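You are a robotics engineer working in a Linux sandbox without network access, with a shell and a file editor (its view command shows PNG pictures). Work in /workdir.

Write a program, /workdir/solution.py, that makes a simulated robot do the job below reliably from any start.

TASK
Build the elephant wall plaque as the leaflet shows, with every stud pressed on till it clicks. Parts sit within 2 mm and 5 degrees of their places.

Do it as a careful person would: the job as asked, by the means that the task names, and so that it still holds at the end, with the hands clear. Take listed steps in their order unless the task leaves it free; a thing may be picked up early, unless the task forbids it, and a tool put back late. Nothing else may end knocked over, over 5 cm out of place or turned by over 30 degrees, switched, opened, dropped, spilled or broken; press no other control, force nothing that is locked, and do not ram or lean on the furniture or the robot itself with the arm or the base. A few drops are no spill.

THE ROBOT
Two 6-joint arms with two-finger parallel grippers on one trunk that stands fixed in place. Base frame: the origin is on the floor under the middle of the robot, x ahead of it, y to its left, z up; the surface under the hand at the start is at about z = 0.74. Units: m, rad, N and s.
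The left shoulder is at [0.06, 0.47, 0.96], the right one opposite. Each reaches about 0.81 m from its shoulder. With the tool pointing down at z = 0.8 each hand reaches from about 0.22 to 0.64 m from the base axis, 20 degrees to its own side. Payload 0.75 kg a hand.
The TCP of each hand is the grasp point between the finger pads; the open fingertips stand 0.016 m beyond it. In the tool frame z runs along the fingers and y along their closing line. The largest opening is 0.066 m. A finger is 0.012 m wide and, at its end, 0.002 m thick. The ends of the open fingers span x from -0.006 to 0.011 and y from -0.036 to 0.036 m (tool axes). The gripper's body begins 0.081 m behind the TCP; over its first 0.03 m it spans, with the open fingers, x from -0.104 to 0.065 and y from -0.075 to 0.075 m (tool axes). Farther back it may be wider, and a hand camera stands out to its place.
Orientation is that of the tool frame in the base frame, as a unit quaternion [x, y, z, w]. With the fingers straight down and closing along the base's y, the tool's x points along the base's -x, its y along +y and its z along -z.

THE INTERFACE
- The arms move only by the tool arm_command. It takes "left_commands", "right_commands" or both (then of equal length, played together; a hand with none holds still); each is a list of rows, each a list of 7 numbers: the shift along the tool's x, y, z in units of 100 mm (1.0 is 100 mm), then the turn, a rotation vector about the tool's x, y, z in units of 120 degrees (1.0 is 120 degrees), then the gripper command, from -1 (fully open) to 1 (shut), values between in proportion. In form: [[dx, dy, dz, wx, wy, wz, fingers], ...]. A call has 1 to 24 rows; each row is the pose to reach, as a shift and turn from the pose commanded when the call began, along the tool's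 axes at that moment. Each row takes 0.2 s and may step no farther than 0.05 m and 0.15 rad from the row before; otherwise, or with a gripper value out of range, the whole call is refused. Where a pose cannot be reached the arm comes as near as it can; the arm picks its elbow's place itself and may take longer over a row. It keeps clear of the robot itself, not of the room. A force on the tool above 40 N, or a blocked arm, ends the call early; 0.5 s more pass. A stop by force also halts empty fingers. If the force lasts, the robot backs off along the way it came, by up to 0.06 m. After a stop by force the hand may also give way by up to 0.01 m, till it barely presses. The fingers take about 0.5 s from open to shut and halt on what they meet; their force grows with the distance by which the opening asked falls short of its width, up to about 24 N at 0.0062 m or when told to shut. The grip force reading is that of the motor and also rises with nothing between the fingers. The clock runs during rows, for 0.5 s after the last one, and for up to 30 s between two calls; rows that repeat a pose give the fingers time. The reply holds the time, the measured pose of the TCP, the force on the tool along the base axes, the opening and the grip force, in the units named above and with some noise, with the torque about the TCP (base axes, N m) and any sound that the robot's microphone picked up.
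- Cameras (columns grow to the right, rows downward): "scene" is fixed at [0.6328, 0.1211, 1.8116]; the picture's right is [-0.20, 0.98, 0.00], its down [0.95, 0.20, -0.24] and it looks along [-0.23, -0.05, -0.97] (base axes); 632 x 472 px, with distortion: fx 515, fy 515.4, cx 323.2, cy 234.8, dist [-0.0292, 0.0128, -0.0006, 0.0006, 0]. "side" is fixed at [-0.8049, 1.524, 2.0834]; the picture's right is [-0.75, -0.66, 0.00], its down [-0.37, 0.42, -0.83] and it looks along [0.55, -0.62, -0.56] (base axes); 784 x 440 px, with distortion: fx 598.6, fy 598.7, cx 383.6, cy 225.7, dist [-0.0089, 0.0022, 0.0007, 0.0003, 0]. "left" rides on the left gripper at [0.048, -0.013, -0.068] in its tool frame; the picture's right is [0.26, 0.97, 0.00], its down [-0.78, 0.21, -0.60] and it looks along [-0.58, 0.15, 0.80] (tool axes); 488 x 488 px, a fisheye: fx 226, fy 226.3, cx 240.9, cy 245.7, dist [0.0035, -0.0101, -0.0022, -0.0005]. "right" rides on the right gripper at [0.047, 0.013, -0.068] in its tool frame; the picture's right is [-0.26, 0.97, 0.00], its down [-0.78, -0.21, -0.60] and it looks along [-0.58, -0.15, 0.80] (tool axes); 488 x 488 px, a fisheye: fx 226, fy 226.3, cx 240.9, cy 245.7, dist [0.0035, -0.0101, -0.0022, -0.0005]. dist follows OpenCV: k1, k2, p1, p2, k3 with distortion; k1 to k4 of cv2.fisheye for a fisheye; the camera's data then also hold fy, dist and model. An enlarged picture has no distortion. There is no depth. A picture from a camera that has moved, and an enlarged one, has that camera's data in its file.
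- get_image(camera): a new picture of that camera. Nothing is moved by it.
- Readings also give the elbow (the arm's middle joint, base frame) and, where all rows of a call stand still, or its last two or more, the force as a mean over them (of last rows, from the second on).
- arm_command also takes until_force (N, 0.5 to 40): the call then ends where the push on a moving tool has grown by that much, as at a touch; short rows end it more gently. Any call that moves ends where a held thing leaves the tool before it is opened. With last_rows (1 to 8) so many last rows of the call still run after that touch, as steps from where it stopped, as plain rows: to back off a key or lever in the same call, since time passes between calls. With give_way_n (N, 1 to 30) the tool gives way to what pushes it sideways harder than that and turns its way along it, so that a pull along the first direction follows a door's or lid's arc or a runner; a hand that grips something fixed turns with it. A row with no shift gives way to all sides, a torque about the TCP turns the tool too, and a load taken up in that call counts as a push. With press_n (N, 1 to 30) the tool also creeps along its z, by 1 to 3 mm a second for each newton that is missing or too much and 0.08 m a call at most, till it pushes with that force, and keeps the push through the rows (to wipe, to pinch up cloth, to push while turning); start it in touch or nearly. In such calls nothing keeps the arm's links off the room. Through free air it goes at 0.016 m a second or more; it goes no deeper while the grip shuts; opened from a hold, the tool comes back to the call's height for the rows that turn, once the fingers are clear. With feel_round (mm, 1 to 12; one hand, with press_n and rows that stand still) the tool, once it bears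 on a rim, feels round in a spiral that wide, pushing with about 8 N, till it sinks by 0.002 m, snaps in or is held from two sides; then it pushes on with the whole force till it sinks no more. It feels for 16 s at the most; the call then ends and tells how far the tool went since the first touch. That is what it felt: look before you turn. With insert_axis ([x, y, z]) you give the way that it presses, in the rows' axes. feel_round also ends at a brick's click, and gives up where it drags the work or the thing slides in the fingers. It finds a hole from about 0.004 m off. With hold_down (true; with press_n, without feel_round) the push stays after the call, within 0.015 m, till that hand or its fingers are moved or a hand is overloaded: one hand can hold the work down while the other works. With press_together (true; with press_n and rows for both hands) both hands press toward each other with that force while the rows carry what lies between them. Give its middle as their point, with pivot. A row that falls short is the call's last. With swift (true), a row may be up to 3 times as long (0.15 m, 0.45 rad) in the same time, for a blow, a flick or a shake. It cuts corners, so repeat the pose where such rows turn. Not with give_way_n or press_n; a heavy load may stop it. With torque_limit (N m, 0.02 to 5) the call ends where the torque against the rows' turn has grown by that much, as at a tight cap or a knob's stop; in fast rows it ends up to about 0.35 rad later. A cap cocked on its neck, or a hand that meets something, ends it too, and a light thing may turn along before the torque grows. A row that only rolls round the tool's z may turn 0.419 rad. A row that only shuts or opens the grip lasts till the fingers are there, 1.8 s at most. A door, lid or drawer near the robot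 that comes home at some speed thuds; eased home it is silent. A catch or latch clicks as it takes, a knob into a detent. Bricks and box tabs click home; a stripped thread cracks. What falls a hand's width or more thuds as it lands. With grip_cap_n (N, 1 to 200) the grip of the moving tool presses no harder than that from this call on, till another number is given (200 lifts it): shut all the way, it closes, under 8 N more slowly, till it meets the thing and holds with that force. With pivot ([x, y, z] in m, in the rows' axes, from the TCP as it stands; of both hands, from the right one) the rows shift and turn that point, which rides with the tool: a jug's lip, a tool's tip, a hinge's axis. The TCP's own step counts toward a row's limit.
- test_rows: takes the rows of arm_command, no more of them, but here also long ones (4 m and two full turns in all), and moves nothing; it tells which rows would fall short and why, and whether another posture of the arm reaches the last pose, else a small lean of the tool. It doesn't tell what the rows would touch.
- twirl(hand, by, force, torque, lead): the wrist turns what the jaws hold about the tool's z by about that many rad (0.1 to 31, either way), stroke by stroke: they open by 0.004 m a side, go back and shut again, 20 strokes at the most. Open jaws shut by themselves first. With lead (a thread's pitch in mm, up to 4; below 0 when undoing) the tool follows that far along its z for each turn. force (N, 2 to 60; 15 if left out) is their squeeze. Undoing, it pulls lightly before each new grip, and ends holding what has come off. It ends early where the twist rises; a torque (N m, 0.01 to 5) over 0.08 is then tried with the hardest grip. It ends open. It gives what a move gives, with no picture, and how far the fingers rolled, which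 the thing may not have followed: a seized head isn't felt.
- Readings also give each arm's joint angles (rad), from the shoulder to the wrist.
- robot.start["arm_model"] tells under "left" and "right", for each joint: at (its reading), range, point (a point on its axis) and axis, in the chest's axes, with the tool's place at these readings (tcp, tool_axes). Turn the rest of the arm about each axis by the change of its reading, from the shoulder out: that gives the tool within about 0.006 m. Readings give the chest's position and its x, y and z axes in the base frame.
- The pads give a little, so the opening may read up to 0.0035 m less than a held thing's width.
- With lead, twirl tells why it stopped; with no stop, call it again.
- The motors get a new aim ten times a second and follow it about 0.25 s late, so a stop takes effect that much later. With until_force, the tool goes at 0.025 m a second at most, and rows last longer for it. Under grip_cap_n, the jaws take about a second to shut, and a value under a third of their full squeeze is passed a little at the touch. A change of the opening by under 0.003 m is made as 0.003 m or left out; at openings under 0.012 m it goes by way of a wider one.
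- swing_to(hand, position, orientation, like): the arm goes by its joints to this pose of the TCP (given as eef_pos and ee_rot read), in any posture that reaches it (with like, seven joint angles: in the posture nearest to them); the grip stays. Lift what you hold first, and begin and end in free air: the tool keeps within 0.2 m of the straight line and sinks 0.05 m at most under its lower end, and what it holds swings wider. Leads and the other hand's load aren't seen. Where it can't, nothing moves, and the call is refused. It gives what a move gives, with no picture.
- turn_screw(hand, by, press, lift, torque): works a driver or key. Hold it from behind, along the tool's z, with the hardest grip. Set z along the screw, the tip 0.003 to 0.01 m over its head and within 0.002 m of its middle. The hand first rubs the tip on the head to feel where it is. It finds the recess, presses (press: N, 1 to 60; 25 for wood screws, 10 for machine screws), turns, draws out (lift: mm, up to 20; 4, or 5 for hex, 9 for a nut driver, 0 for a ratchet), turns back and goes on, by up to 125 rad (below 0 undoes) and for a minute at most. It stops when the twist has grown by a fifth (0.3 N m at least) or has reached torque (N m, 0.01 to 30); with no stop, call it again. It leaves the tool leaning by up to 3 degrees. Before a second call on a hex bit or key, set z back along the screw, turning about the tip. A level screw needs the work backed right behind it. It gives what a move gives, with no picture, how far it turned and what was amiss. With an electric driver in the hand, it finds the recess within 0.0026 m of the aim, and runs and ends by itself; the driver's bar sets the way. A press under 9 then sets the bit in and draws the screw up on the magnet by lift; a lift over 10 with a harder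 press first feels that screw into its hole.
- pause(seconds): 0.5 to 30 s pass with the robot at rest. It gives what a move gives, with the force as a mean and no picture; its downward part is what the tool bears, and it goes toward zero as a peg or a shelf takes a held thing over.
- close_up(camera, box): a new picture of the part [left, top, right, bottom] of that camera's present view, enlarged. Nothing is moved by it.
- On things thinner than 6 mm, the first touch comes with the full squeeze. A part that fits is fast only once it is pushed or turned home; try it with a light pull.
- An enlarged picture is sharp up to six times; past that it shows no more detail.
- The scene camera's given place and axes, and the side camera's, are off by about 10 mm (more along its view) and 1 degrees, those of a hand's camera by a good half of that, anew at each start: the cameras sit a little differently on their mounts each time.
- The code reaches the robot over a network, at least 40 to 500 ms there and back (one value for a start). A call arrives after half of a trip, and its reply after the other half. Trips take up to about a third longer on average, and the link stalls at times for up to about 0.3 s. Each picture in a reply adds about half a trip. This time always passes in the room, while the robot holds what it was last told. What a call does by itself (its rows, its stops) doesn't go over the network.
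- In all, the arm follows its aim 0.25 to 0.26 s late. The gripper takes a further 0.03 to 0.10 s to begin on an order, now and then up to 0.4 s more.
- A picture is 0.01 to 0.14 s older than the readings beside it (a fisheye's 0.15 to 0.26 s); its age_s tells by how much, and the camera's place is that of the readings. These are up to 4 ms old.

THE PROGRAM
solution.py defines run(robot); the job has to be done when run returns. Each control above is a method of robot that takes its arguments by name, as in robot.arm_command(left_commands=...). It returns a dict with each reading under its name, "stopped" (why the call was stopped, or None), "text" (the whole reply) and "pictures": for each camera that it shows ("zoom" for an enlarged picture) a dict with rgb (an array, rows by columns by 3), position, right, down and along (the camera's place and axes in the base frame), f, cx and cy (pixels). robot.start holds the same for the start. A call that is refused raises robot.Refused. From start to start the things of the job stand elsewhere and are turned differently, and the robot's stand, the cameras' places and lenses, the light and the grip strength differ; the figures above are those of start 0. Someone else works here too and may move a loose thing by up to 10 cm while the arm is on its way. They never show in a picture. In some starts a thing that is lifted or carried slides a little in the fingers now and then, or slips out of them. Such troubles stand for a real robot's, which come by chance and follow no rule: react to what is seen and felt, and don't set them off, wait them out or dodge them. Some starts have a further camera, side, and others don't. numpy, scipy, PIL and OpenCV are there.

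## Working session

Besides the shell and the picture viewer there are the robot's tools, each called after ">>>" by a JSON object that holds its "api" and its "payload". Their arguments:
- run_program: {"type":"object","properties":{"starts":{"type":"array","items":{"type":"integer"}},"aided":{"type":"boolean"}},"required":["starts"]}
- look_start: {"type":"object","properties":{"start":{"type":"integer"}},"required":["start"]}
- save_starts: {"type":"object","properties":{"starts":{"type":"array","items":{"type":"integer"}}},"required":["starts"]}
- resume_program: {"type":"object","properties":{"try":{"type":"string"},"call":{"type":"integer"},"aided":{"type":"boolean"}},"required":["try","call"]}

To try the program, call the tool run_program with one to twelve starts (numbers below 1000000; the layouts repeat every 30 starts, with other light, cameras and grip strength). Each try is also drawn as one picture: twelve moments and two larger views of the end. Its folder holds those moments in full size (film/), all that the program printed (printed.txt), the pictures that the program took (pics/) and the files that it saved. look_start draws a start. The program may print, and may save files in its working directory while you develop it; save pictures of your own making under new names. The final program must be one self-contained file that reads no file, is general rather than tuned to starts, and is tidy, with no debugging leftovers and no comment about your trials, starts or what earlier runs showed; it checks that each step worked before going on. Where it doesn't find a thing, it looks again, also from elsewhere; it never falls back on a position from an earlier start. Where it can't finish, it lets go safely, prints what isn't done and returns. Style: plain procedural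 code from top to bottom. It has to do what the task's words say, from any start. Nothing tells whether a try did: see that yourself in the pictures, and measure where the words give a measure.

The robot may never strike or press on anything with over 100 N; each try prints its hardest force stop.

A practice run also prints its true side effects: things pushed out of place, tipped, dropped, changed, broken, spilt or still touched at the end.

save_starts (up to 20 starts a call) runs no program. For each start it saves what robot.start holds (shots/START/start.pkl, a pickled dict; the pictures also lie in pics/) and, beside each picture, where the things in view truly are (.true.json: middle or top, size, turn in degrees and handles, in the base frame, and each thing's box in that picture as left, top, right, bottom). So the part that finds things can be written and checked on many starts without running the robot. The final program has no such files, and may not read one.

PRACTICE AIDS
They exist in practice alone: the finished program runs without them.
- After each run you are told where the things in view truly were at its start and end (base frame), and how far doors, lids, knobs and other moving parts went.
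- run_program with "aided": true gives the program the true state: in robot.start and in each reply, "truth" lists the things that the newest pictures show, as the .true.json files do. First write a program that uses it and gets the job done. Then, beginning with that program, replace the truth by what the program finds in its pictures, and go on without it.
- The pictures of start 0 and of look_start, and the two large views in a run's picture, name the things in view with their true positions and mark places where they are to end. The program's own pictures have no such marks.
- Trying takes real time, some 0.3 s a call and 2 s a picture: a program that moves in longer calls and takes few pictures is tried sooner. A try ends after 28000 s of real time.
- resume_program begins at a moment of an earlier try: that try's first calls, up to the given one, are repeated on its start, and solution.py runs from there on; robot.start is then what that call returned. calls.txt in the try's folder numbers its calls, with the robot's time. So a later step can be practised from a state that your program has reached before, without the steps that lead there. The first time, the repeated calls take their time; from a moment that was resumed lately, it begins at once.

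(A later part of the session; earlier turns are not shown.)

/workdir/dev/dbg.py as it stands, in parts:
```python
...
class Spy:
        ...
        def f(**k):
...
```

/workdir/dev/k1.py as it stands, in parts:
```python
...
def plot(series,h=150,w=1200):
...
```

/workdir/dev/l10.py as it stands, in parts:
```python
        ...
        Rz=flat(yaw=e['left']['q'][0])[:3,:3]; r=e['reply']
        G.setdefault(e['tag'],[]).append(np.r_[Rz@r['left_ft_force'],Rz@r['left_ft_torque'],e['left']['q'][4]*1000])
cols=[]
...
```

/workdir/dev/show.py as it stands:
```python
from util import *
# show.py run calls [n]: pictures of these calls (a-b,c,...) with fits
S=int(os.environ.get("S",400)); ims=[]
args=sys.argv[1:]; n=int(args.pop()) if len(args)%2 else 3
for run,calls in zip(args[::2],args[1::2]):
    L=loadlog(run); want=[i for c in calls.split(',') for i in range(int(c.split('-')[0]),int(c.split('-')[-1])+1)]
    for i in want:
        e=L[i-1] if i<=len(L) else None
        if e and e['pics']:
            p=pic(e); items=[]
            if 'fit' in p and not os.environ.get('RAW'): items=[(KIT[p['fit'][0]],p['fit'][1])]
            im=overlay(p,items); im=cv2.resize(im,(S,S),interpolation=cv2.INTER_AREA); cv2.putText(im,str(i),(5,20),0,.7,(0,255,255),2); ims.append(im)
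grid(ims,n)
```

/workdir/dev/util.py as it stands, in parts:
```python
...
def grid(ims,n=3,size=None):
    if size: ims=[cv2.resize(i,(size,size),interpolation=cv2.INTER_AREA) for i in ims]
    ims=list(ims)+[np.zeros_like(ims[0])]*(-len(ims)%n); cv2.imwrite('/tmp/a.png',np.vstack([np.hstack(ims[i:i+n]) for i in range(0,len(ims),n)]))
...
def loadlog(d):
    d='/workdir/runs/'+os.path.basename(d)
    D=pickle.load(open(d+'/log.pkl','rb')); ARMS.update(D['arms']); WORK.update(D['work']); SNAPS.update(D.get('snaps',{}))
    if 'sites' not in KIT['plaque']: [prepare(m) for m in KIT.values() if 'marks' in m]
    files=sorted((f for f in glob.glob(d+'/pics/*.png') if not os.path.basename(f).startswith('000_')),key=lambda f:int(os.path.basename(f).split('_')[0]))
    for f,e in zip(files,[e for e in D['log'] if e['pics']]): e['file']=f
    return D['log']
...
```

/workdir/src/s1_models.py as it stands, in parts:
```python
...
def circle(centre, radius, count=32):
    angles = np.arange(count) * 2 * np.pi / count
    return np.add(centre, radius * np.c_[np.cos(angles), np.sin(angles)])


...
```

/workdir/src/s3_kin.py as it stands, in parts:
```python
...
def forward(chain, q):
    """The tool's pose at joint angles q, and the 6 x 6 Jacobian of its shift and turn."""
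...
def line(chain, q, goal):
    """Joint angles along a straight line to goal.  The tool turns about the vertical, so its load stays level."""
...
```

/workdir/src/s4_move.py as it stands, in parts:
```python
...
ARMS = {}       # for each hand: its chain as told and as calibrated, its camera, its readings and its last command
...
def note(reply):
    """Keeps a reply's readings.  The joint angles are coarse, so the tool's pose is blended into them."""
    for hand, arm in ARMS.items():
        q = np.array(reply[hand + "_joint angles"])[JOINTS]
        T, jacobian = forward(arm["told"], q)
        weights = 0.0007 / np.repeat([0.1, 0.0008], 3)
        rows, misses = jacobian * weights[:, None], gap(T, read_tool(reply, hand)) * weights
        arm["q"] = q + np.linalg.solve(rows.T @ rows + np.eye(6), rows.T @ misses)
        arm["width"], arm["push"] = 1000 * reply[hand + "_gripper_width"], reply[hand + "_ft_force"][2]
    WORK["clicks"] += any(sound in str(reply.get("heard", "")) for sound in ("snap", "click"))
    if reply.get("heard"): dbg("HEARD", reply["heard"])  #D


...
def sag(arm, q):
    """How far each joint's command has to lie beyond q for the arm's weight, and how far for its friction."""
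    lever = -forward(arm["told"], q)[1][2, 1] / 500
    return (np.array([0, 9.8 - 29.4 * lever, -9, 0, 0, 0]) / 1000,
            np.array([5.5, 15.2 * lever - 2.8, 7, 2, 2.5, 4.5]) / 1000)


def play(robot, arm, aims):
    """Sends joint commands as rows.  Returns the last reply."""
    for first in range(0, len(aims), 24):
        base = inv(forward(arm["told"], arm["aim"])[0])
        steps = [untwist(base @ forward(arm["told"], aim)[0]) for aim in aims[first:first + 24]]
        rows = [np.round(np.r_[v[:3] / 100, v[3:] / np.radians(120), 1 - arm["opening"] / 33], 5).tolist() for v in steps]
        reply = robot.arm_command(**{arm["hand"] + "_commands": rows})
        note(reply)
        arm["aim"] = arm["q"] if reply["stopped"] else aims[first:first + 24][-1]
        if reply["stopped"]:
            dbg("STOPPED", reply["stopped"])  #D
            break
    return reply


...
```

```bash
cd /workdir; grep -v "TIME\|plaque [0-9]\|measure" runs/021_start0/dbg.txt | cut -c1-230 | sed -n 1,260p
```

```text
[4] seek plaque [925, 785]
[22] flip 6086 5178
[22] calibrate left 8 [-0.5  0.2  0.1 -0.3 -2.5 -1. ] [-6.1  1.9 -1.6] [-9.4 -7.6 -2.3]
[29] survey left 200 ear0.90 hea0.82
[36] survey left 340 ear0.90 bod0.84 tru0.84 hea0.82 clo0.63
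[43] survey left 480 ear0.90 bod0.84 tru0.84 hea0.82 clo0.63
[62] flip 5889 5070
[62] calibrate right 8 [-0.2  0.4 -0.2  1.4  1.1 -2.5] [ 0.7  4.8 -0.6] [-9.   8.9 -1. ]
[69] survey right 200 ear0.90 bod0.84 tru0.84 how0.83 hea0.82 leg0.75 leg0.70 clo0.63 yel0.78 yel0.74 mir0.64 yel0.46 mir0.44 mir0.38
[76] survey right 340 ear0.90 bod0.84 tru0.84 how0.83 hea0.82 leg0.75 leg0.75 leg0.75 leg0.73 clo0.63 yel0.78 yel0.74 yel0.72 yel0.71 mir0.64 mir0.63 mir0.55 bla0.88 mir0.44 mir0.38
[76] PLAN body left 0.6 -9.0 final at [-43.   1.] 4
[88] sink 15.1/1.3 11.5/0.8 5.9/0.9 1.0/0.3 -1.0/0.9
[89] picked body left -1.0 width 54.4/54.8
[94] TROUBLE the left arm met something on its way
[100] look round [323.82 347.77 749.58] ear0.90 tru0.84 how0.83 hea0.82 bod0.79 leg0.75 leg0.75 leg0.75 leg0.73 clo0.63 yel0.78 yel0.74 yel0.72 yel0.71 mir0.64 mir0.63 mir0.55 bla0.88 mir0.44 mir0.38
[100] PLAN body left 0.6 -9.0 final at [-43.   1.] 4
[104] TROUBLE the body isn't where it was
[111] look round [293.57 408.36 749.58] ear0.90 bod0.85 tru0.84 how0.83 hea0.82 leg0.75 leg0.75 leg0.75 leg0.73 clo0.63 yel0.78 yel0.74 yel0.72 yel0.71 mir0.64 mir0.63 mir0.55 bla0.88 mir0.44 mir0.38
[111] PLAN body left 0.6 -9.0 final at [-43.   1.] 4
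[122] sink 17.6/3.9 12.1/1.2 5.6/0.8 -0.5/0.6
[123] picked body left -0.5 width 54.2/54.8
[136] lined up [ 2.9 -2.7 46.1  0.2 -0.4 -0.5]
[140] lined up [ 2.7 -1.7 45.5  0.4 -0.3 -0.6]
[144] lined up [ 2.2 -1.9 45.   0.5 -0.2 -0.7]
[161] sink 44.9/2.6 42.9/2.3 39.9/2.4 37.3/1.0 37.3/0.5 34.8/0.7 30.9/0.6 29.7/1.2 29.6/1.2 29.5/1.2 29.4/1.2 26.2/1.0 23.6/0.6 17.7/0.7 8.9/0.8 1.9/0.7 0.8/0.7 0.2/0.7
[166] CHECK body [0.15 0.34 0.23 0.17] [0.31 0.22 0.31 0.44] 0
[166] PLAN leg right 3.6 -9.0 [117.3 -88.   10.   -0.   -0.  -90. ] at [0. 7.] -89
[177] sink 13.4/3.7 10.8/1.8 11.1/0.3 6.4/0.8 -0.5/0.8
[178] picked leg left -0.5 width 21.1/21.7
[190] sink 14.4/2.6 5.8/1.6 3.7/0.9 1.9/1.1 1.0/2.2 0.4/2.2
[193] PLAN leg left 0.4 -9.0 final at [ 0. -0.] 91
[210] sink 18.5/2.6 13.2/2.4 11.4/2.5 11.3/2.9 11.0/2.5 9.5/1.3 8.6/1.7 5.3/1.0 4.7/0.5 1.4/0.7 0.6/0.7
[211] picked leg left 0.6 width 21.2/21.7
[222] lined up [ 3.6 -0.3 24.8  0.7 -0.5 -0.2]
[232] sink 24.7/3.6 18.8/3.0 17.1/2.0 17.1/1.9 17.0/1.9 16.9/1.9 16.6/1.8 16.5/1.7 12.5/0.7 5.9/0.5 0.6/0.7
[237] CHECK leg [0.32 0.38] [0.48 0.49] 0
[237] PLAN leg right 3.6 -9.0 [117.3 -88.   10.   -0.   -0.  -90. ] at [0. 7.] -89
[251] sink 11.5/3.1 11.2/4.2 10.7/3.7 10.0/3.0 9.5/1.0 7.3/1.0 0.1/0.7
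[252] picked leg left 0.1 width 21.1/21.7
[263] sink 10.6/2.7 4.9/2.1 1.1/1.0 1.2/2.0 0.6/2.4
[266] PLAN leg left 0.4 -9.0 final at [ 0. -0.] 91
[278] sink 18.0/5.2 11.4/3.3 9.3/1.3 8.5/1.1 5.3/0.2 0.6/0.3
[279] picked leg left 0.6 width 21.2/21.7
[290] lined up [ 3.6 -1.8 24.3  0.5 -0.6 -0.5]
[301] sink 24.2/4.0 20.1/2.8 18.3/0.4 14.6/0.7 11.9/1.1 10.8/1.4 10.5/1.3 9.4/1.4 8.7/1.2 7.6/1.2 0.8/1.1 0.1/1.1
[306] CHECK leg [0.82 1.9 ] [0.45 0.41] 0
[312] sink 13.2/2.7 5.6/1.9 3.2/2.0 2.2/1.0 -0.8/1.6
[317] press -1.3/4N -1.5/6N -1.4/9N -1.6/13N -1.5/17N
[322] CHECK leg [0.34 0.25] [0.24 0.48] 0
[322] PLAN leg right 3.7 -9.0 [117.3 -88.   10.   -0.   -0.  -90. ] at [0. 7.] -89
[334] sink 16.0/1.8 10.7/1.6 9.7/0.8 7.0/0.1 0.1/0.4
[335] picked leg left 0.1 width 21.1/21.7
[346] sink 13.3/1.8 6.5/1.0 3.9/1.7 2.9/3.8 0.3/1.7
[349] PLAN leg left 0.5 -17.0 final at [ 1. -2.] 91
[360] sink 19.9/4.1 13.4/1.4 10.2/1.2 5.7/0.9 0.4/0.7
[361] picked leg left 0.4 width 21.2/21.7
[371] lined up [ 1.   0.  25.8  0.3 -0.5  0.1]
[385] sink 25.7/1.1 18.5/0.5 15.7/1.3 14.8/1.7 13.8/1.3 11.6/1.4 11.3/1.3 10.3/1.7 9.9/1.8 9.7/1.8 9.5/1.7 8.9/1.5 7.9/1.6 6.9/1.6 6.0/1.5
[388] STUCK [3.33 6.25] [ 0.9  1.1  5.  -3.7 -4.2  2.6]
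[393] CHECK leg [ 4.94 12.31] [0.62 0.02] 0
[403] sink 8.6/4.4 4.2/2.7 2.6/1.8 2.5/1.2 2.4/1.2 2.4/1.5 2.3/1.6 2.3/2.5 -0.2/2.7
[411] press -0.6/5N -5.9/3N -8.6/4N -11.4/4N -11.5/8N -11.5/10N -11.8/12N -11.8/14N
[416] CHECK leg [0.55 0.39] [0.22 0.35] 0
[416] PLAN leg right 1.8 -9.0 final at [ 0. -0.] 91
[432] sink 13.4/3.1 11.3/4.0 10.5/4.0 10.1/3.4 9.7/1.3 5.3/0.6 1.3/0.9 -0.5/0.7
[433] picked leg left -0.5 width 21.2/21.7
[442] lined up [ 0.  -2.5 17.6 -0.4 -0.3  0.2]
[454] sink 17.7/2.6 17.4/2.7 17.3/2.7 17.3/2.6 17.2/1.9 14.5/0.9 12.2/0.7 12.1/0.6 4.5/0.9 1.0/0.8 0.8/0.5 0.7/0.4 0.7/0.4
[459] CHECK leg [0.13 0.19] [0.38 0.31] 0
[459] PLAN howdah right 5.4 -17.0 [ 88.  -14.7  20.    0.    0.    0. ] at [  0. -16.] 90
[471] sink 14.2/1.3 10.2/2.1 8.2/3.1 7.1/3.2 -0.2/2.0
[472] picked howdah left -0.2 width 44.8/45.6
[484] sink 11.7/4.3 1.1/4.5 0.8/2.1 0.5/0.5
[487] PLAN howdah left 1.4 -25.0 final at [  0. -18.] 90
[499] sink 17.8/2.5 13.0/1.1 6.3/0.6 -1.1/1.5
[500] picked howdah left -1.1 width 45.0/45.6
[509] lined up [ 2.8 -1.8 23.3 -0.1 -0.  -0.2]
[520] sink 23.3/3.3 21.2/3.0 19.6/1.3 16.4/1.2 16.1/1.3 16.1/1.3 16.0/1.3 15.4/0.9 10.3/0.7 9.8/0.5 6.8/0.3 -0.4/0.6
[525] CHECK howdah [-0.03 -0.15] [0.63 0.62] 0
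[525] PLAN trunk left 0.1 0.0 final at [ 18. -20.] -133
[535] sink 16.3/1.2 11.4/1.0 5.0/0.8 0.3/1.4
[536] picked trunk left 0.3 width 25.7/26.3
[545] lined up [-0.5  1.2 32.8  0.2 -0.   0.2]
[557] sink 32.8/1.4 29.7/1.4 28.8/0.7 27.6/0.9 27.4/1.0 26.9/1.6 26.5/1.6 26.3/0.9 24.0/0.8 18.4/0.7 13.8/0.4 6.6/0.5 -0.1/0.3
[562] CHECK trunk [0.35 0.55] [0.36 0.26] 0
[562] PLAN cloth left 2.6 -25.0 final at [ -0. -11.] 90
[577] sink 15.8/3.4 13.0/1.9 12.9/2.0 12.3/2.1 9.4/1.5 8.7/1.4 8.4/1.3 3.8/1.3 -0.5/1.3
[578] picked cloth left -0.5 width 59.0/59.3
[589] lined up [ 1.4  0.8 26.5  0.3 -0.5 -0.1]
[596] sink 26.5/1.7 19.7/1.9 19.5/2.2 16.7/0.4 14.7/0.6 9.5/0.1 2.9/0.1 -0.0/0.3
[601] CHECK cloth [-0.21 -0.17] [0.59 0.53] 0
[601] PLAN head left 0.9 0.0 final at [ 1. -3.] 107
[610] sink 14.9/1.7 11.7/0.8 5.7/0.3 0.2/1.5
[611] picked head left 0.2 width 56.7/57.3
[620] lined up [ 1.1 -1.4 32.2 -0.1 -0.1 -0.1]
[634] sink 32.2/1.8 30.9/0.9 30.9/1.7 30.6/2.3 30.3/2.3 28.0/0.5 25.3/0.4 21.3/0.6 16.4/0.6 14.0/0.7 7.8/0.9 0.8/1.0 0.8/0.9 0.8/0.9 0.6/0.8
[639] CHECK head [0.33 0.12 0.15] [0.05 0.17 0.24] 0
[639] PLAN ear left 0.1 -9.0 final at [ 0. -0.] 94
[648] sink 18.4/0.8 9.8/1.3 5.5/1.3 -0.9/1.6
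[649] picked ear left -0.9 width 38.3/39.0
[658] lined up [ 0.9 -1.9 22.8 -0.  -0.1 -0. ]
[663] sink 22.8/2.1 19.4/0.3 14.3/0.6 12.7/0.5 7.8/0.8 0.5/0.7
[668] CHECK ear [-0.02  0.1 ] [0.22 0.42] 0
[668] PLAN yellow stud right 3.5 -9.0 [132.  -88.   10.6   0.    0.    0. ] at [ 0. -4.] 90
[680] sink 13.9/1.7 12.5/1.8 12.4/0.9 7.2/2.1 0.2/2.4
[681] picked yellow stud left 0.2 width 19.1/20.0
[698] sink 15.5/1.4 7.9/1.1 3.2/0.5 1.5/1.0 1.2/0.7 1.2/0.6 1.1/0.3 0.9/0.3 1.0/0.3 0.9/1.0 0.9/1.2
[701] PLAN yellow stud left 0.4 -17.0 final at [0. 5.] -90
[713] sink 17.7/3.5 14.5/4.4 9.7/1.4 7.9/0.8 1.1/0.9 0.6/0.8
[714] picked yellow stud left 0.6 width 19.1/20.0
[724] lined up [ 0.4  1.9 12.3 -1.  -2.  -0.2]
[735] sink 12.3/1.9 9.0/2.1 8.7/1.8 8.2/3.0 7.6/3.2 7.2/3.3 7.0/3.0 7.0/2.6 6.9/2.5 6.4/2.6 5.7/2.5 0.5/2.1
[738] HEARD snap
[738] press -0.7/11N -0.6/14N -1.8/16N
[743] CHECK yellow stud [1.65] [0.19] 1
[743] PLAN yellow stud right 2.2 -25.0 final at [ 0. -7.] 90
[756] sink 17.5/1.6 12.1/2.6 11.9/2.6 11.4/2.3 10.6/1.5 7.7/0.8 0.4/0.3
[757] picked yellow stud left 0.4 width 19.4/20.0
[768] lined up [ 1.6  0.5 12.7 -0.4 -1.4 -0.3]
[775] sink 12.7/1.9 7.7/2.2 6.5/1.3 5.2/1.2 3.0/0.6 2.8/0.3 2.1/1.3 2.0/1.5
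[784] press -1.1/13N -2.1/15N -3.1/16N -3.6/18N -3.8/21N -4.1/22N -4.1/24N -4.1/27N -3.7/2N
[790] TROUBLE the yellow stud doesn't sit at its place
[792] PLAN yellow stud left 0.0 0.0 final at [ 0. -2.] 90
[798] TROUBLE the yellow stud isn't where it was
[809] look round [382.29 115.71 749.75] yel0.72 yel0.71 mir0.64 mir0.63 mir0.55 bla0.88 mir0.44 mir0.38
[809] PLAN yellow stud right 2.4 -25.0 final at [ 0. -7.] 90
[820] sink 19.6/3.6 11.9/2.6 10.9/1.3 6.7/0.6 -0.3/0.2
[821] picked yellow stud left -0.3 width 19.4/20.0
[830] lined up [ 0.1 -0.6 11.  -0.1 -0.   0.3]
[839] sink 11.0/0.6 9.6/0.7 9.4/0.1 8.8/2.1 8.4/2.6 8.1/2.9 5.0/1.0 2.8/0.8 2.7/0.8 1.9/1.5
[849] press -0.0/9N -0.5/12N -1.3/13N -2.6/14N -3.3/15N -3.7/19N -3.7/21N -3.9/24N -4.1/26N -3.5/2N
[854] CHECK yellow stud [4.06] [0.24] 0
[861] sink 27.5/5.9 20.9/3.4 14.1/2.5 7.0/1.8 3.0/1.4 -0.3/1.1
[871] press -1.4/4N -1.6/6N -2.0/7N -2.2/8N -2.4/9N -3.3/10N -3.4/12N -3.5/13N -3.9/14N -6.6/12N
[876] CHECK yellow stud [4.05] [0.44] 0
[882] sink 14.4/1.7 9.0/1.6 3.6/1.8 2.6/0.8 0.3/0.2
[889] press -2.4/5N -2.6/8N -2.8/9N -2.9/10N -3.5/11N -3.9/11N -6.4/10N
[894] CHECK yellow stud [4.13] [0.71] 0
[899] sink 15.0/5.7 8.9/2.8 3.2/1.0 -0.5/0.5
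[909] press -1.5/4N -1.7/6N -2.2/9N -2.4/11N -2.6/10N -3.1/10N -3.5/10N -4.0/13N -5.7/10N -6.2/12N
[914] CHECK yellow stud [3.56] [0.53] 0
[922] sink 11.2/0.4 4.0/1.9 3.7/1.8 3.1/1.7 1.2/1.3 0.7/1.3 -0.3/0.8
[932] press -1.2/4N -1.4/6N -1.6/8N -1.8/9N -2.0/10N -2.3/9N -3.0/10N -4.3/10N -5.3/11N -5.8/13N
[937] CHECK yellow stud [3.37] [0.27] 0
[944] sink 13.9/5.5 10.1/5.5 4.5/3.5 2.0/2.0 1.2/1.1 0.6/0.7
[954] press -1.7/5N -2.0/8N -2.2/8N -2.2/10N -2.5/11N -3.3/10N -3.5/11N -4.6/10N -5.4/11N -5.6/13N
[957] TROUBLE the yellow stud doesn't sit at its place
[959] PLAN yellow stud left 0.0 0.0 final at [-1.  0.] -15
[974] sink 15.7/5.6 12.1/3.0 12.2/2.8 11.8/2.0 10.6/0.5 9.5/1.1 4.8/0.6 0.0/0.0
[975] picked yellow stud left 0.0 width 19.4/20.0
[985] lined up [ 1.1  1.8 10.9  0.7 -1.6  0.1]
[1000] sink 10.9/2.4 9.3/2.2 8.6/2.1 8.3/1.1 8.3/1.7 8.3/1.9 7.0/0.8 6.5/0.8 5.7/1.3 4.2/0.8 1.5/0.6 1.4/0.6 1.0/0.9 1.0/1.0 0.8/1.2 0.2/1.7
[1003] HEARD snap
[1003] press -1.3/14N -2.1/14N -4.9/15N
[1008] CHECK yellow stud [0.97] [0.21] 1
[1008] PLAN yellow stud right 1.0 -25.0 final at [ 0. -7.] 90
[1019] sink 14.0/1.6 12.3/2.1 12.1/1.5 7.2/1.8 0.4/2.0
[1020] picked yellow stud left 0.4 width 19.1/20.0
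[1029] lined up [-0.9 -0.7 11.8 -0.1  1.6  0.1]
[1035] sink 11.8/1.4 9.0/0.1 4.3/0.1 3.0/0.3 2.7/0.6 1.8/1.2 0.8/1.8
[1042] press -1.0/14N -1.2/17N -1.5/21N -1.4/23N -1.5/24N -1.7/26N -0.7/2N
[1047] CHECK yellow stud [3.2] [0.37] 0
[1053] sink 25.4/6.6 18.0/4.1 10.7/1.2 3.9/1.6 0.5/2.2
[1064] press -1.3/4N -1.6/6N -1.7/8N -1.9/10N -2.1/10N -2.6/12N -3.0/14N -3.1/16N -3.4/16N -3.9/18N -7.0/16N
[1069] CHECK yellow stud [3.75] [0.47] 0
[1073] sink 11.6/1.6 4.5/0.9 -0.5/1.2
[1083] press -0.8/5N -0.9/7N -1.2/10N -1.6/12N -2.2/12N -2.3/13N -2.6/16N -2.8/16N -3.0/18N -6.1/14N
[1088] CHECK yellow stud [3.8] [0.48] 0
[1092] sink 9.2/2.9 1.3/5.2 0.7/1.0
[1101] press -2.0/4N -2.0/6N -2.3/7N -2.7/9N -3.3/10N -3.3/12N -3.7/12N -4.0/13N -6.4/10N
[1106] CHECK yellow stud [3.6] [0.7] 0
[1110] sink 13.6/2.4 1.4/4.9 0.5/1.9
[1119] press -1.8/4N -2.1/6N -2.2/6N -2.3/8N -2.8/11N -3.2/11N -3.5/13N -3.7/15N -6.0/11N
[1124] CHECK yellow stud [3.35] [0.52] 0
[1128] sink 7.4/3.8 2.7/3.7 -0.8/2.3
[1136] press -0.1/5N -0.4/7N -0.5/8N -0.8/11N -0.7/12N -1.4/13N -1.8/12N -6.1/5N
[1139] TROUBLE the yellow stud doesn't sit at its place
[1142] PLAN yellow stud left 0.1 -9.0 final at [-3.  3.] -45
[1155] sink 15.0/2.9 11.4/3.0 10.6/2.2 8.9/2.2 7.9/2.3 -0.2/2.5
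[1156] picked yellow stud left -0.2 width 19.1/20.0
[1166] lined up [-1.6 -2.8  9.   0.1 -0.6 -0.4]
[1176] sink 9.0/3.2 8.5/2.7 8.4/2.5 7.0/1.3 6.8/1.0 5.9/0.5 3.5/0.3 2.9/0.5 2.5/0.9 2.2/1.3 1.6/1.4
[1180] HEARD snap
[1180] press -2.2/15N -4.0/17N -4.1/21N -4.5/26N
[1185] CHECK yellow stud [1.87] [0.25] 1
[1190] survey left 200 mir0.64 mir0.63 mir0.55 yel0.48 bla0.88 mir0.44 mir0.38
[1190] PLAN yellow stud left inf -25.0 final at [ 0. -7.] 90
[1190] TROUBLE no hand can bring the yellow stud to its place
[1200] look round [377.64  93.85 749.62] mir0.64 mir0.63 mir0.55 bla0.88 mir0.44 mir0.38
[1205] survey left 200 mir0.64 mir0.63 mir0.55 yel0.49 bla0.88 mir0.44 mir0.38
[1205] PLAN yellow stud left inf -25.0 final at [ 0. -7.] 90
[1205] TROUBLE no hand can bring the yellow stud to its place
[1215] look round [377.52  93.49 749.62] mir0.64 mir0.63 mir0.55 bla0.88 mir0.44 mir0.38
[1220] survey left 200 mir0.64 mir0.63 mir0.55 yel0.48 bla0.88 mir0.44 mir0.38
[1220] PLAN yellow stud left inf -25.0 final at [ 0. -7.] 90
[1220] TROUBLE no hand can bring the yellow stud to its place
[1230] look round [377.72  93.87 749.62] mir0.64 mir0.63 mir0.55 bla0.88 mir0.44 mir0.38
[1235] survey left 200 mir0.64 mir0.63 mir0.55 yel0.48 bla0.88 mir0.44 mir0.38
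[1235] PLAN yellow stud left inf -25.0 final at [ 0. -7.] 90
[1235] TROUBLE no hand can bring the yellow stud to its place
[1246] look round [377.91  93.41 749.62] mir0.64 mir0.63 mir0.55 bla0.88 mir0.44 mir0.38
[1251] survey left 200 mir0.64 mir0.63 mir0.55 yel0.48 bla0.88 mir0.44 mir0.38
[1251] PLAN yellow stud left inf -25.0 final at [ 0. -7.] 90
[1251] TROUBLE no hand can bring the yellow stud to its place
[1261] look round [377.58  94.16 749.62] mir0.64 mir0.63 mir0.55 bla0.88 mir0.44 mir0.38
[1266] survey left 200 mir0.64 mir0.63 mir0.55 yel0.49 bla0.88 mir0.44 mir0.38
[1266] PLAN yellow stud left inf -25.0 final at [ 0. -7.] 90
[1266] TROUBLE no hand can bring the yellow stud to its place
[1276] look round [377.38  94.19 749.62] mir0.64 mir0.63 mir0.55 bla0.88 mir0.44 mir0.38
[1281] survey left 200 mir0.64 mir0.63 mir0.55 yel0.48 bla0.88 mir0.44 mir0.38
[1281] PLAN yellow stud left inf -25.0 final at [ 0. -7.] 90
[1281] TROUBLE no hand can bring the yellow stud to its place
[1292] look round [377.62  94.29 749.62] mir0.64 mir0.63 mir0.55 bla0.88 mir0.44 mir0.38
[1297] survey left 200 mir0.64 mir0.63 mir0.55 yel0.49 bla0.88 mir0.44 mir0.38
[1297] PLAN yellow stud left inf -25.0 final at [ 0. -7.] 90
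[1297] TROUBLE no hand can bring the yellow stud to its place
[1307] look round [377.45  93.75 749.62] mir0.64 mir0.63 mir0.55 bla0.88 mir0.44 mir0.38
[1312] survey left 200 mir0.64 mir0.63 mir0.55 yel0.48 bla0.88 mir0.44 mir0.38
[1312] PLAN yellow stud left inf -25.0 final at [ 0. -7.] 90
[1312] TROUBLE no hand can bring the yellow stud to its place
[1322] look round [377.89  94.38 749.62] mir0.64 mir0.63 mir0.55 bla0.88 mir0.44 mir0.38
[1327] survey left 200 mir0.64 mir0.63 mir0.55 yel0.49 bla0.88 mir0.44 mir0.38
[1327] PLAN yellow stud left inf -25.0 final at [ 0. -7.] 90
[1327] TROUBLE no hand can bring the yellow stud to its place
[1337] look round [377.31  93.97 749.62] mir0.64 mir0.63 mir0.55 bla0.88 mir0.44 mir0.38
[1342] survey left 200 mir0.64 mir0.63 mir0.55 yel0.48 bla0.88 mir0.44 mir0.38
[1342] PLAN yellow stud left inf -25.0 final at [ 0. -7.] 90
[1342] TROUBLE no hand can bring the yellow stud to its place
[1352] look round [377.52  94.03 749.62] mir0.64 mir0.63 mir0.55 bla0.88 mir0.44 mir0.38
[1357] survey left 200 mir0.64 mir0.63 mir0.55 yel0.49 bla0.88 mir0.44 mir0.38
[1357] PLAN yellow stud left inf -25.0 final at [ 0. -7.] 90
[1357] TROUBLE no hand can bring the yellow stud to its place
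[1368] look round [377.62  94.48 749.62] mir0.64 mir0.63 mir0.55 bla0.88 mir0.44 mir0.38
[1373] survey left 200 mir0.64 mir0.63 mir0.55 yel0.49 bla0.88 mir0.44 mir0.38
[1373] PLAN yellow stud left inf -25.0 final at [ 0. -7.] 90
[1373] TROUBLE no hand can bring the yellow stud to its place
[1383] look round [377.44  94.11 749.62] mir0.64 mir0.63 mir0.55 bla0.88 mir0.44 mir0.38
[1388] survey left 200 mir0.64 mir0.63 mir0.55 yel0.49 bla0.88 mir0.44 mir0.38
[1388] PLAN yellow stud left inf -25.0 final at [ 0. -7.] 90
[1388] TROUBLE no hand can bring the yellow stud to its place
[1399] look round [377.7   94.2  749.62] mir0.64 mir0.63 mir0.55 bla0.88 mir0.44 mir0.38
```

View /workdir/runs/021_start0/film.png

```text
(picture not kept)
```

```bash
cd /workdir/dev; sed -n '/^\[9[0-9]\]/p;/^\[78[0-9]\]/p;/^\[79[0-9]\]/p' ../runs/021_start0/dbg.txt | cut -c1-200; S=330 python show.py 021_start0 91-92,766-768,787-790,852-854 4
```

```text
[93] measure body outline 150 0.80 [ 0.  -0.1  0.2 -0.7  0.1  0.7] lines 441 0.95 [ 0.1 -0.3 -0.3 -0.2  0.1  0.6]
[94] STOPPED stopped in row 8 (left hand): the held thing left the tool; the commanded pose is now the measured one
[94] TROUBLE the left arm met something on its way
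[784] STOPPED stopped in row 2 (right hand): the force on the tool passed its limit at 40 N (the readings are from after the stop); the commanded pose is now the measured one
[784] press -1.1/13N -2.1/15N -3.1/16N -3.6/18N -3.8/21N -4.1/22N -4.1/24N -4.1/27N -3.7/2N
[788] plaque 679 0.71 [-3.   2.1  0.3 -0.   0.  -0.4] sd [0.14 0.09 0.11]
[789] measure yellow stud outline 8 0.08 [ 0.1 -1.8  8.7 -0.4  0.1  0. ]
[790] measure yellow stud outline 0 0.00 [-0. -0. -0.  0.  0.  0.]
[790] TROUBLE the yellow stud doesn't sit at its place
[792] PLAN yellow stud left 0.0 0.0 final at [ 0. -2.] 90
[798] measure yellow stud outline 7 0.07 [-1.2 -5.2  0.3 -0.  -0.   0. ]
[798] TROUBLE the yellow stud isn't where it was
```

View /tmp/a.png

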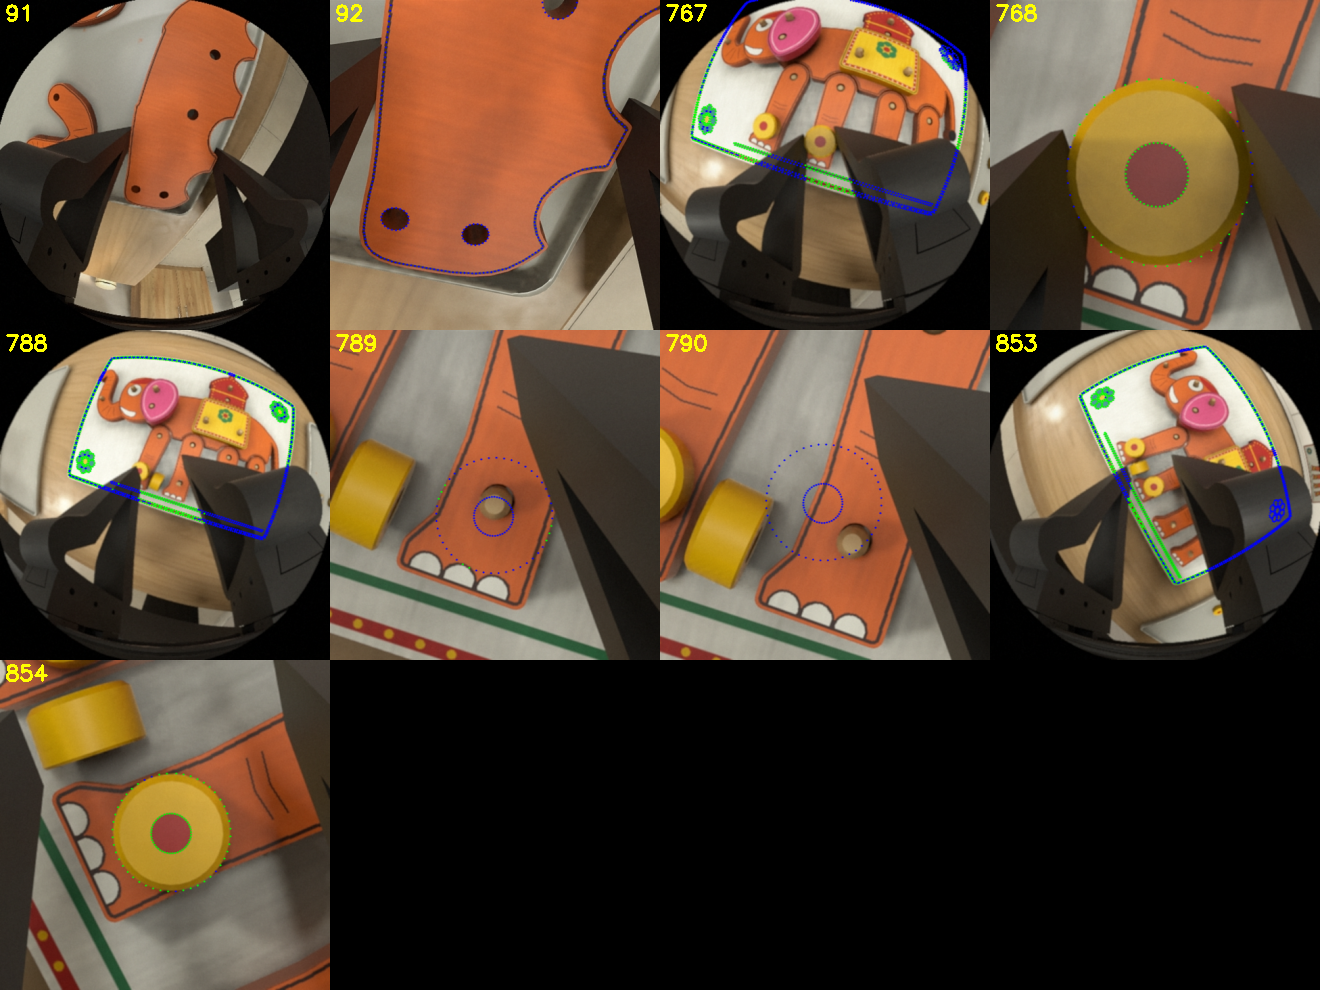

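```bash
cd /workdir/dev; cat > k7.py <<'E'
from util import *
import matplotlib; matplotlib.use('Agg'); import matplotlib.pyplot as plt
fig,ax=plt.subplots(3,6,figsize=(16,8))
for r,run in enumerate(['021_start0','021_start2','021_start13']):
    L=loadlog(run)
    for hand,c in (('left','b'),('right','r')):
        arm=ARMS[hand]; X=[];Y=[]
        for e,n in zip(L,L[1:]):
            if e['name']=='arm_command' and hand+'_commands' in e['args'] and not e['reply']['stopped'] and len(e['args'][hand+'_commands'])<=3:
                q,aim=n['q'][hand]
                J=forward(arm['told'],q)[1].copy(); J[:3]/=1000
                w=np.r_[e['reply'][hand+'_ft_force'],e['reply'][hand+'_ft_torque']]
                X.append(aim-q-sag(arm,q)[0]); Y.append(-J.T@w)
        X=np.array(X);Y=np.array(Y)
        out=[]
        for j in range(6):
            ax[r,j].plot(X[:,j]*1000,Y[:,j],c+'.',ms=2); ax[r,j].grid(True)
            p=np.polyfit(X[:,j],Y[:,j],1); out.append('%.1f(%.2f,%.2f)'%(p[0],p[1],np.std(Y[:,j]-np.polyval(p,X[:,j]))))
        print(run,hand,len(X),*out)
plt.tight_layout(); plt.savefig('/tmp/a.png',dpi=80)
E
python k7.py
```

```text
Traceback (most recent call last):
  File "/workdir/dev/k7.py", line 2, in <module>
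    import matplotlib; matplotlib.use('Agg'); import matplotlib.pyplot as plt
    ^^^^^^^^^^^^^^^^^
ModuleNotFoundError: No module named 'matplotlib'
```

View /tmp/a.png

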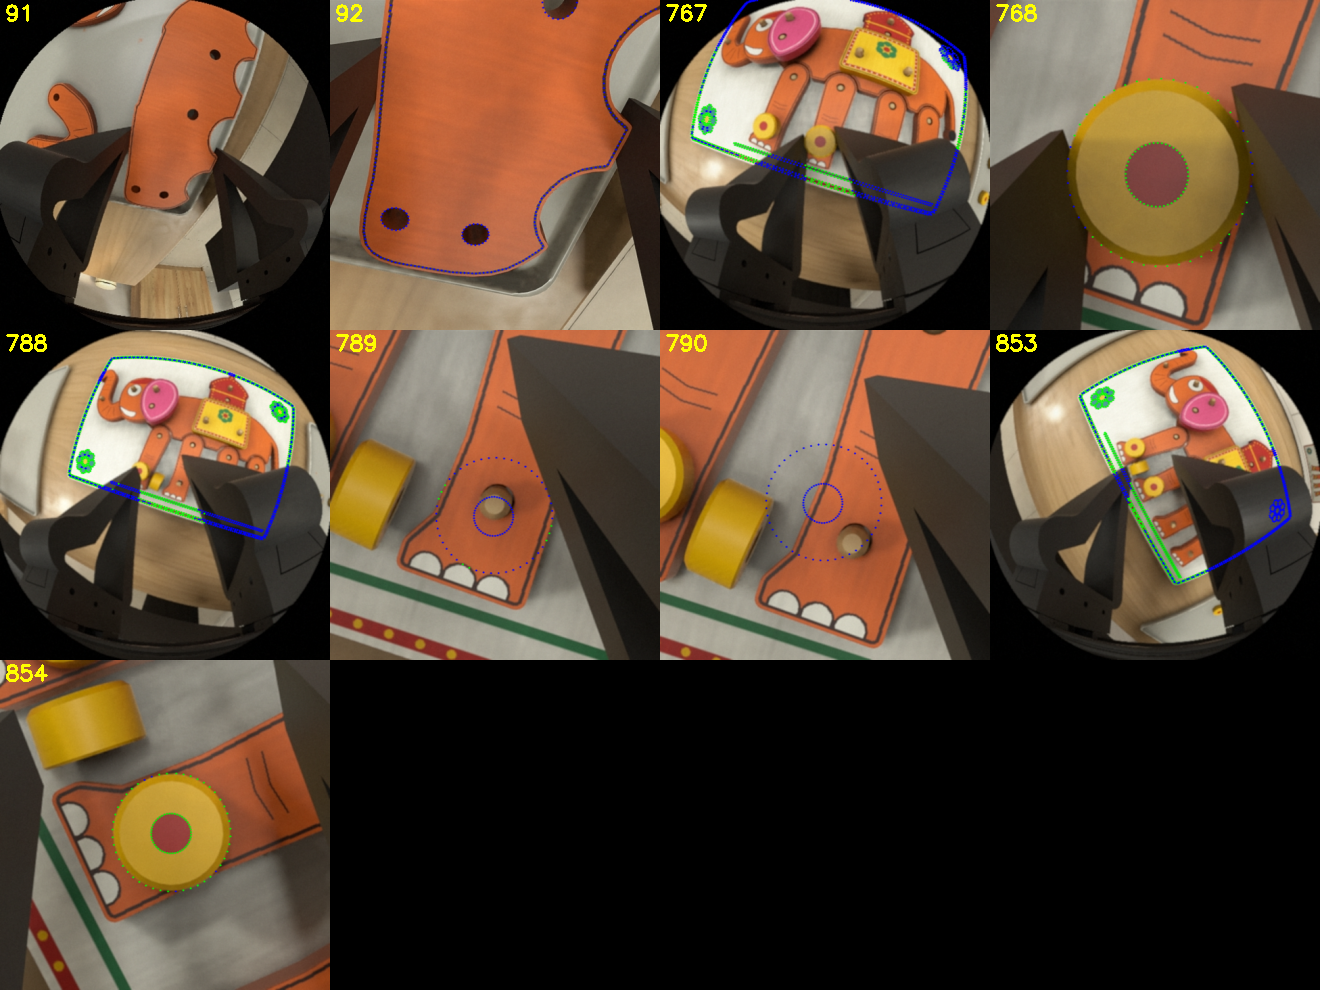

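```bash
cd /workdir/dev; cat >> util.py <<'E'
def plot(series,title='',w=260,h=220):
    im=np.full((h,w,3),255,np.uint8); P=np.vstack([np.c_[x,y] for x,y,c in series]); lo,hi=P.min(0),P.max(0); sp=np.maximum(hi-lo,1e-9)
    f=lambda p:np.round((p-lo)/sp*[w-20,-(h-40)]+[10,h-20]).astype(int)
    z=f(np.zeros(2)); cv2.line(im,(0,z[1]),(w,z[1]),(200,200,200)); cv2.line(im,(z[0],0),(z[0],h),(200,200,200))
    for x,y,c in series:
        for p in f(np.c_[x,y]): cv2.circle(im,tuple(map(int,p)),1,c,-1)
    cv2.putText(im,'%s y %.3g..%.3g'%(title,lo[1],hi[1]),(2,12),0,.4,(0,0,0)); cv2.putText(im,'x %.3g..%.3g'%(lo[0],hi[0]),(2,h-5),0,.4,(0,0,0)); cv2.rectangle(im,(0,0),(w-1,h-1),(0,0,0))
    return im
E
cat > k7.py <<'E'
from util import *
ims=[]
for r,run in enumerate(['021_start0','021_start2','021_start13']):
    L=loadlog(run); ser=[[] for j in range(6)]
    for hand,c in (('left',(255,0,0)),('right',(0,0,255))):
        arm=ARMS[hand]; X=[];Y=[]
        for e,n in zip(L,L[1:]):
            if e['name']=='arm_command' and hand+'_commands' in e['args'] and not e['reply']['stopped'] and len(e['args'][hand+'_commands'])<=3:
                q,aim=n['q'][hand]
                J=forward(arm['told'],q)[1].copy(); J[:3]/=1000
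                w=np.r_[e['reply'][hand+'_ft_force'],e['reply'][hand+'_ft_torque']]
                X.append(aim-q-sag(arm,q)[0]); Y.append(-J.T@w)
        X=np.array(X);Y=np.array(Y)
        out=[]
        for j in range(6):
            ser[j].append((X[:,j]*1000,Y[:,j],c))
            p=np.polyfit(X[:,j],Y[:,j],1); out.append('%.1f(%.2f,%.2f)'%(p[0],p[1],np.std(Y[:,j]-np.polyval(p,X[:,j]))))
        print(run,hand,len(X),*out)
    ims+=[plot(s,'j%d'%j,220,200) for j,s in enumerate(ser)]
grid(ims,6)
E
python k7.py
```

```text
021_start0 left 300 47.4(0.20,0.37) 105.9(0.24,1.46) 143.1(0.16,1.08) 10.0(0.01,0.21) 26.1(-0.09,0.91) 8.2(-0.01,0.06)
021_start0 right 309 37.8(-0.08,0.50) 188.6(-1.35,1.40) 128.0(-0.24,1.55) 0.1(-0.10,0.23) 73.9(-0.66,1.06) 0.0(-0.02,0.05)
021_start2 left 256 58.5(-0.10,0.35) 213.3(-0.81,1.19) 186.9(-0.31,0.97) 0.6(-0.02,0.22) 48.0(-0.08,0.68) 7.4(-0.01,0.06)
021_start2 right 492 60.1(0.29,0.43) 169.2(-0.56,1.57) 147.0(0.03,1.27) 6.6(-0.01,0.22) 48.6(-0.08,1.06) 3.8(-0.01,0.07)
021_start13 left 897 70.9(0.08,0.44) 184.3(-0.78,1.23) 199.5(-0.56,1.03) 7.3(-0.05,0.23) 73.6(-0.13,0.82) 3.2(-0.01,0.06)
021_start13 right 299 47.0(0.16,0.54) 178.9(-0.94,1.24) 161.7(-0.14,1.05) 39.9(-0.15,0.26) 87.1(-0.35,0.81) 4.1(-0.00,0.05)
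```

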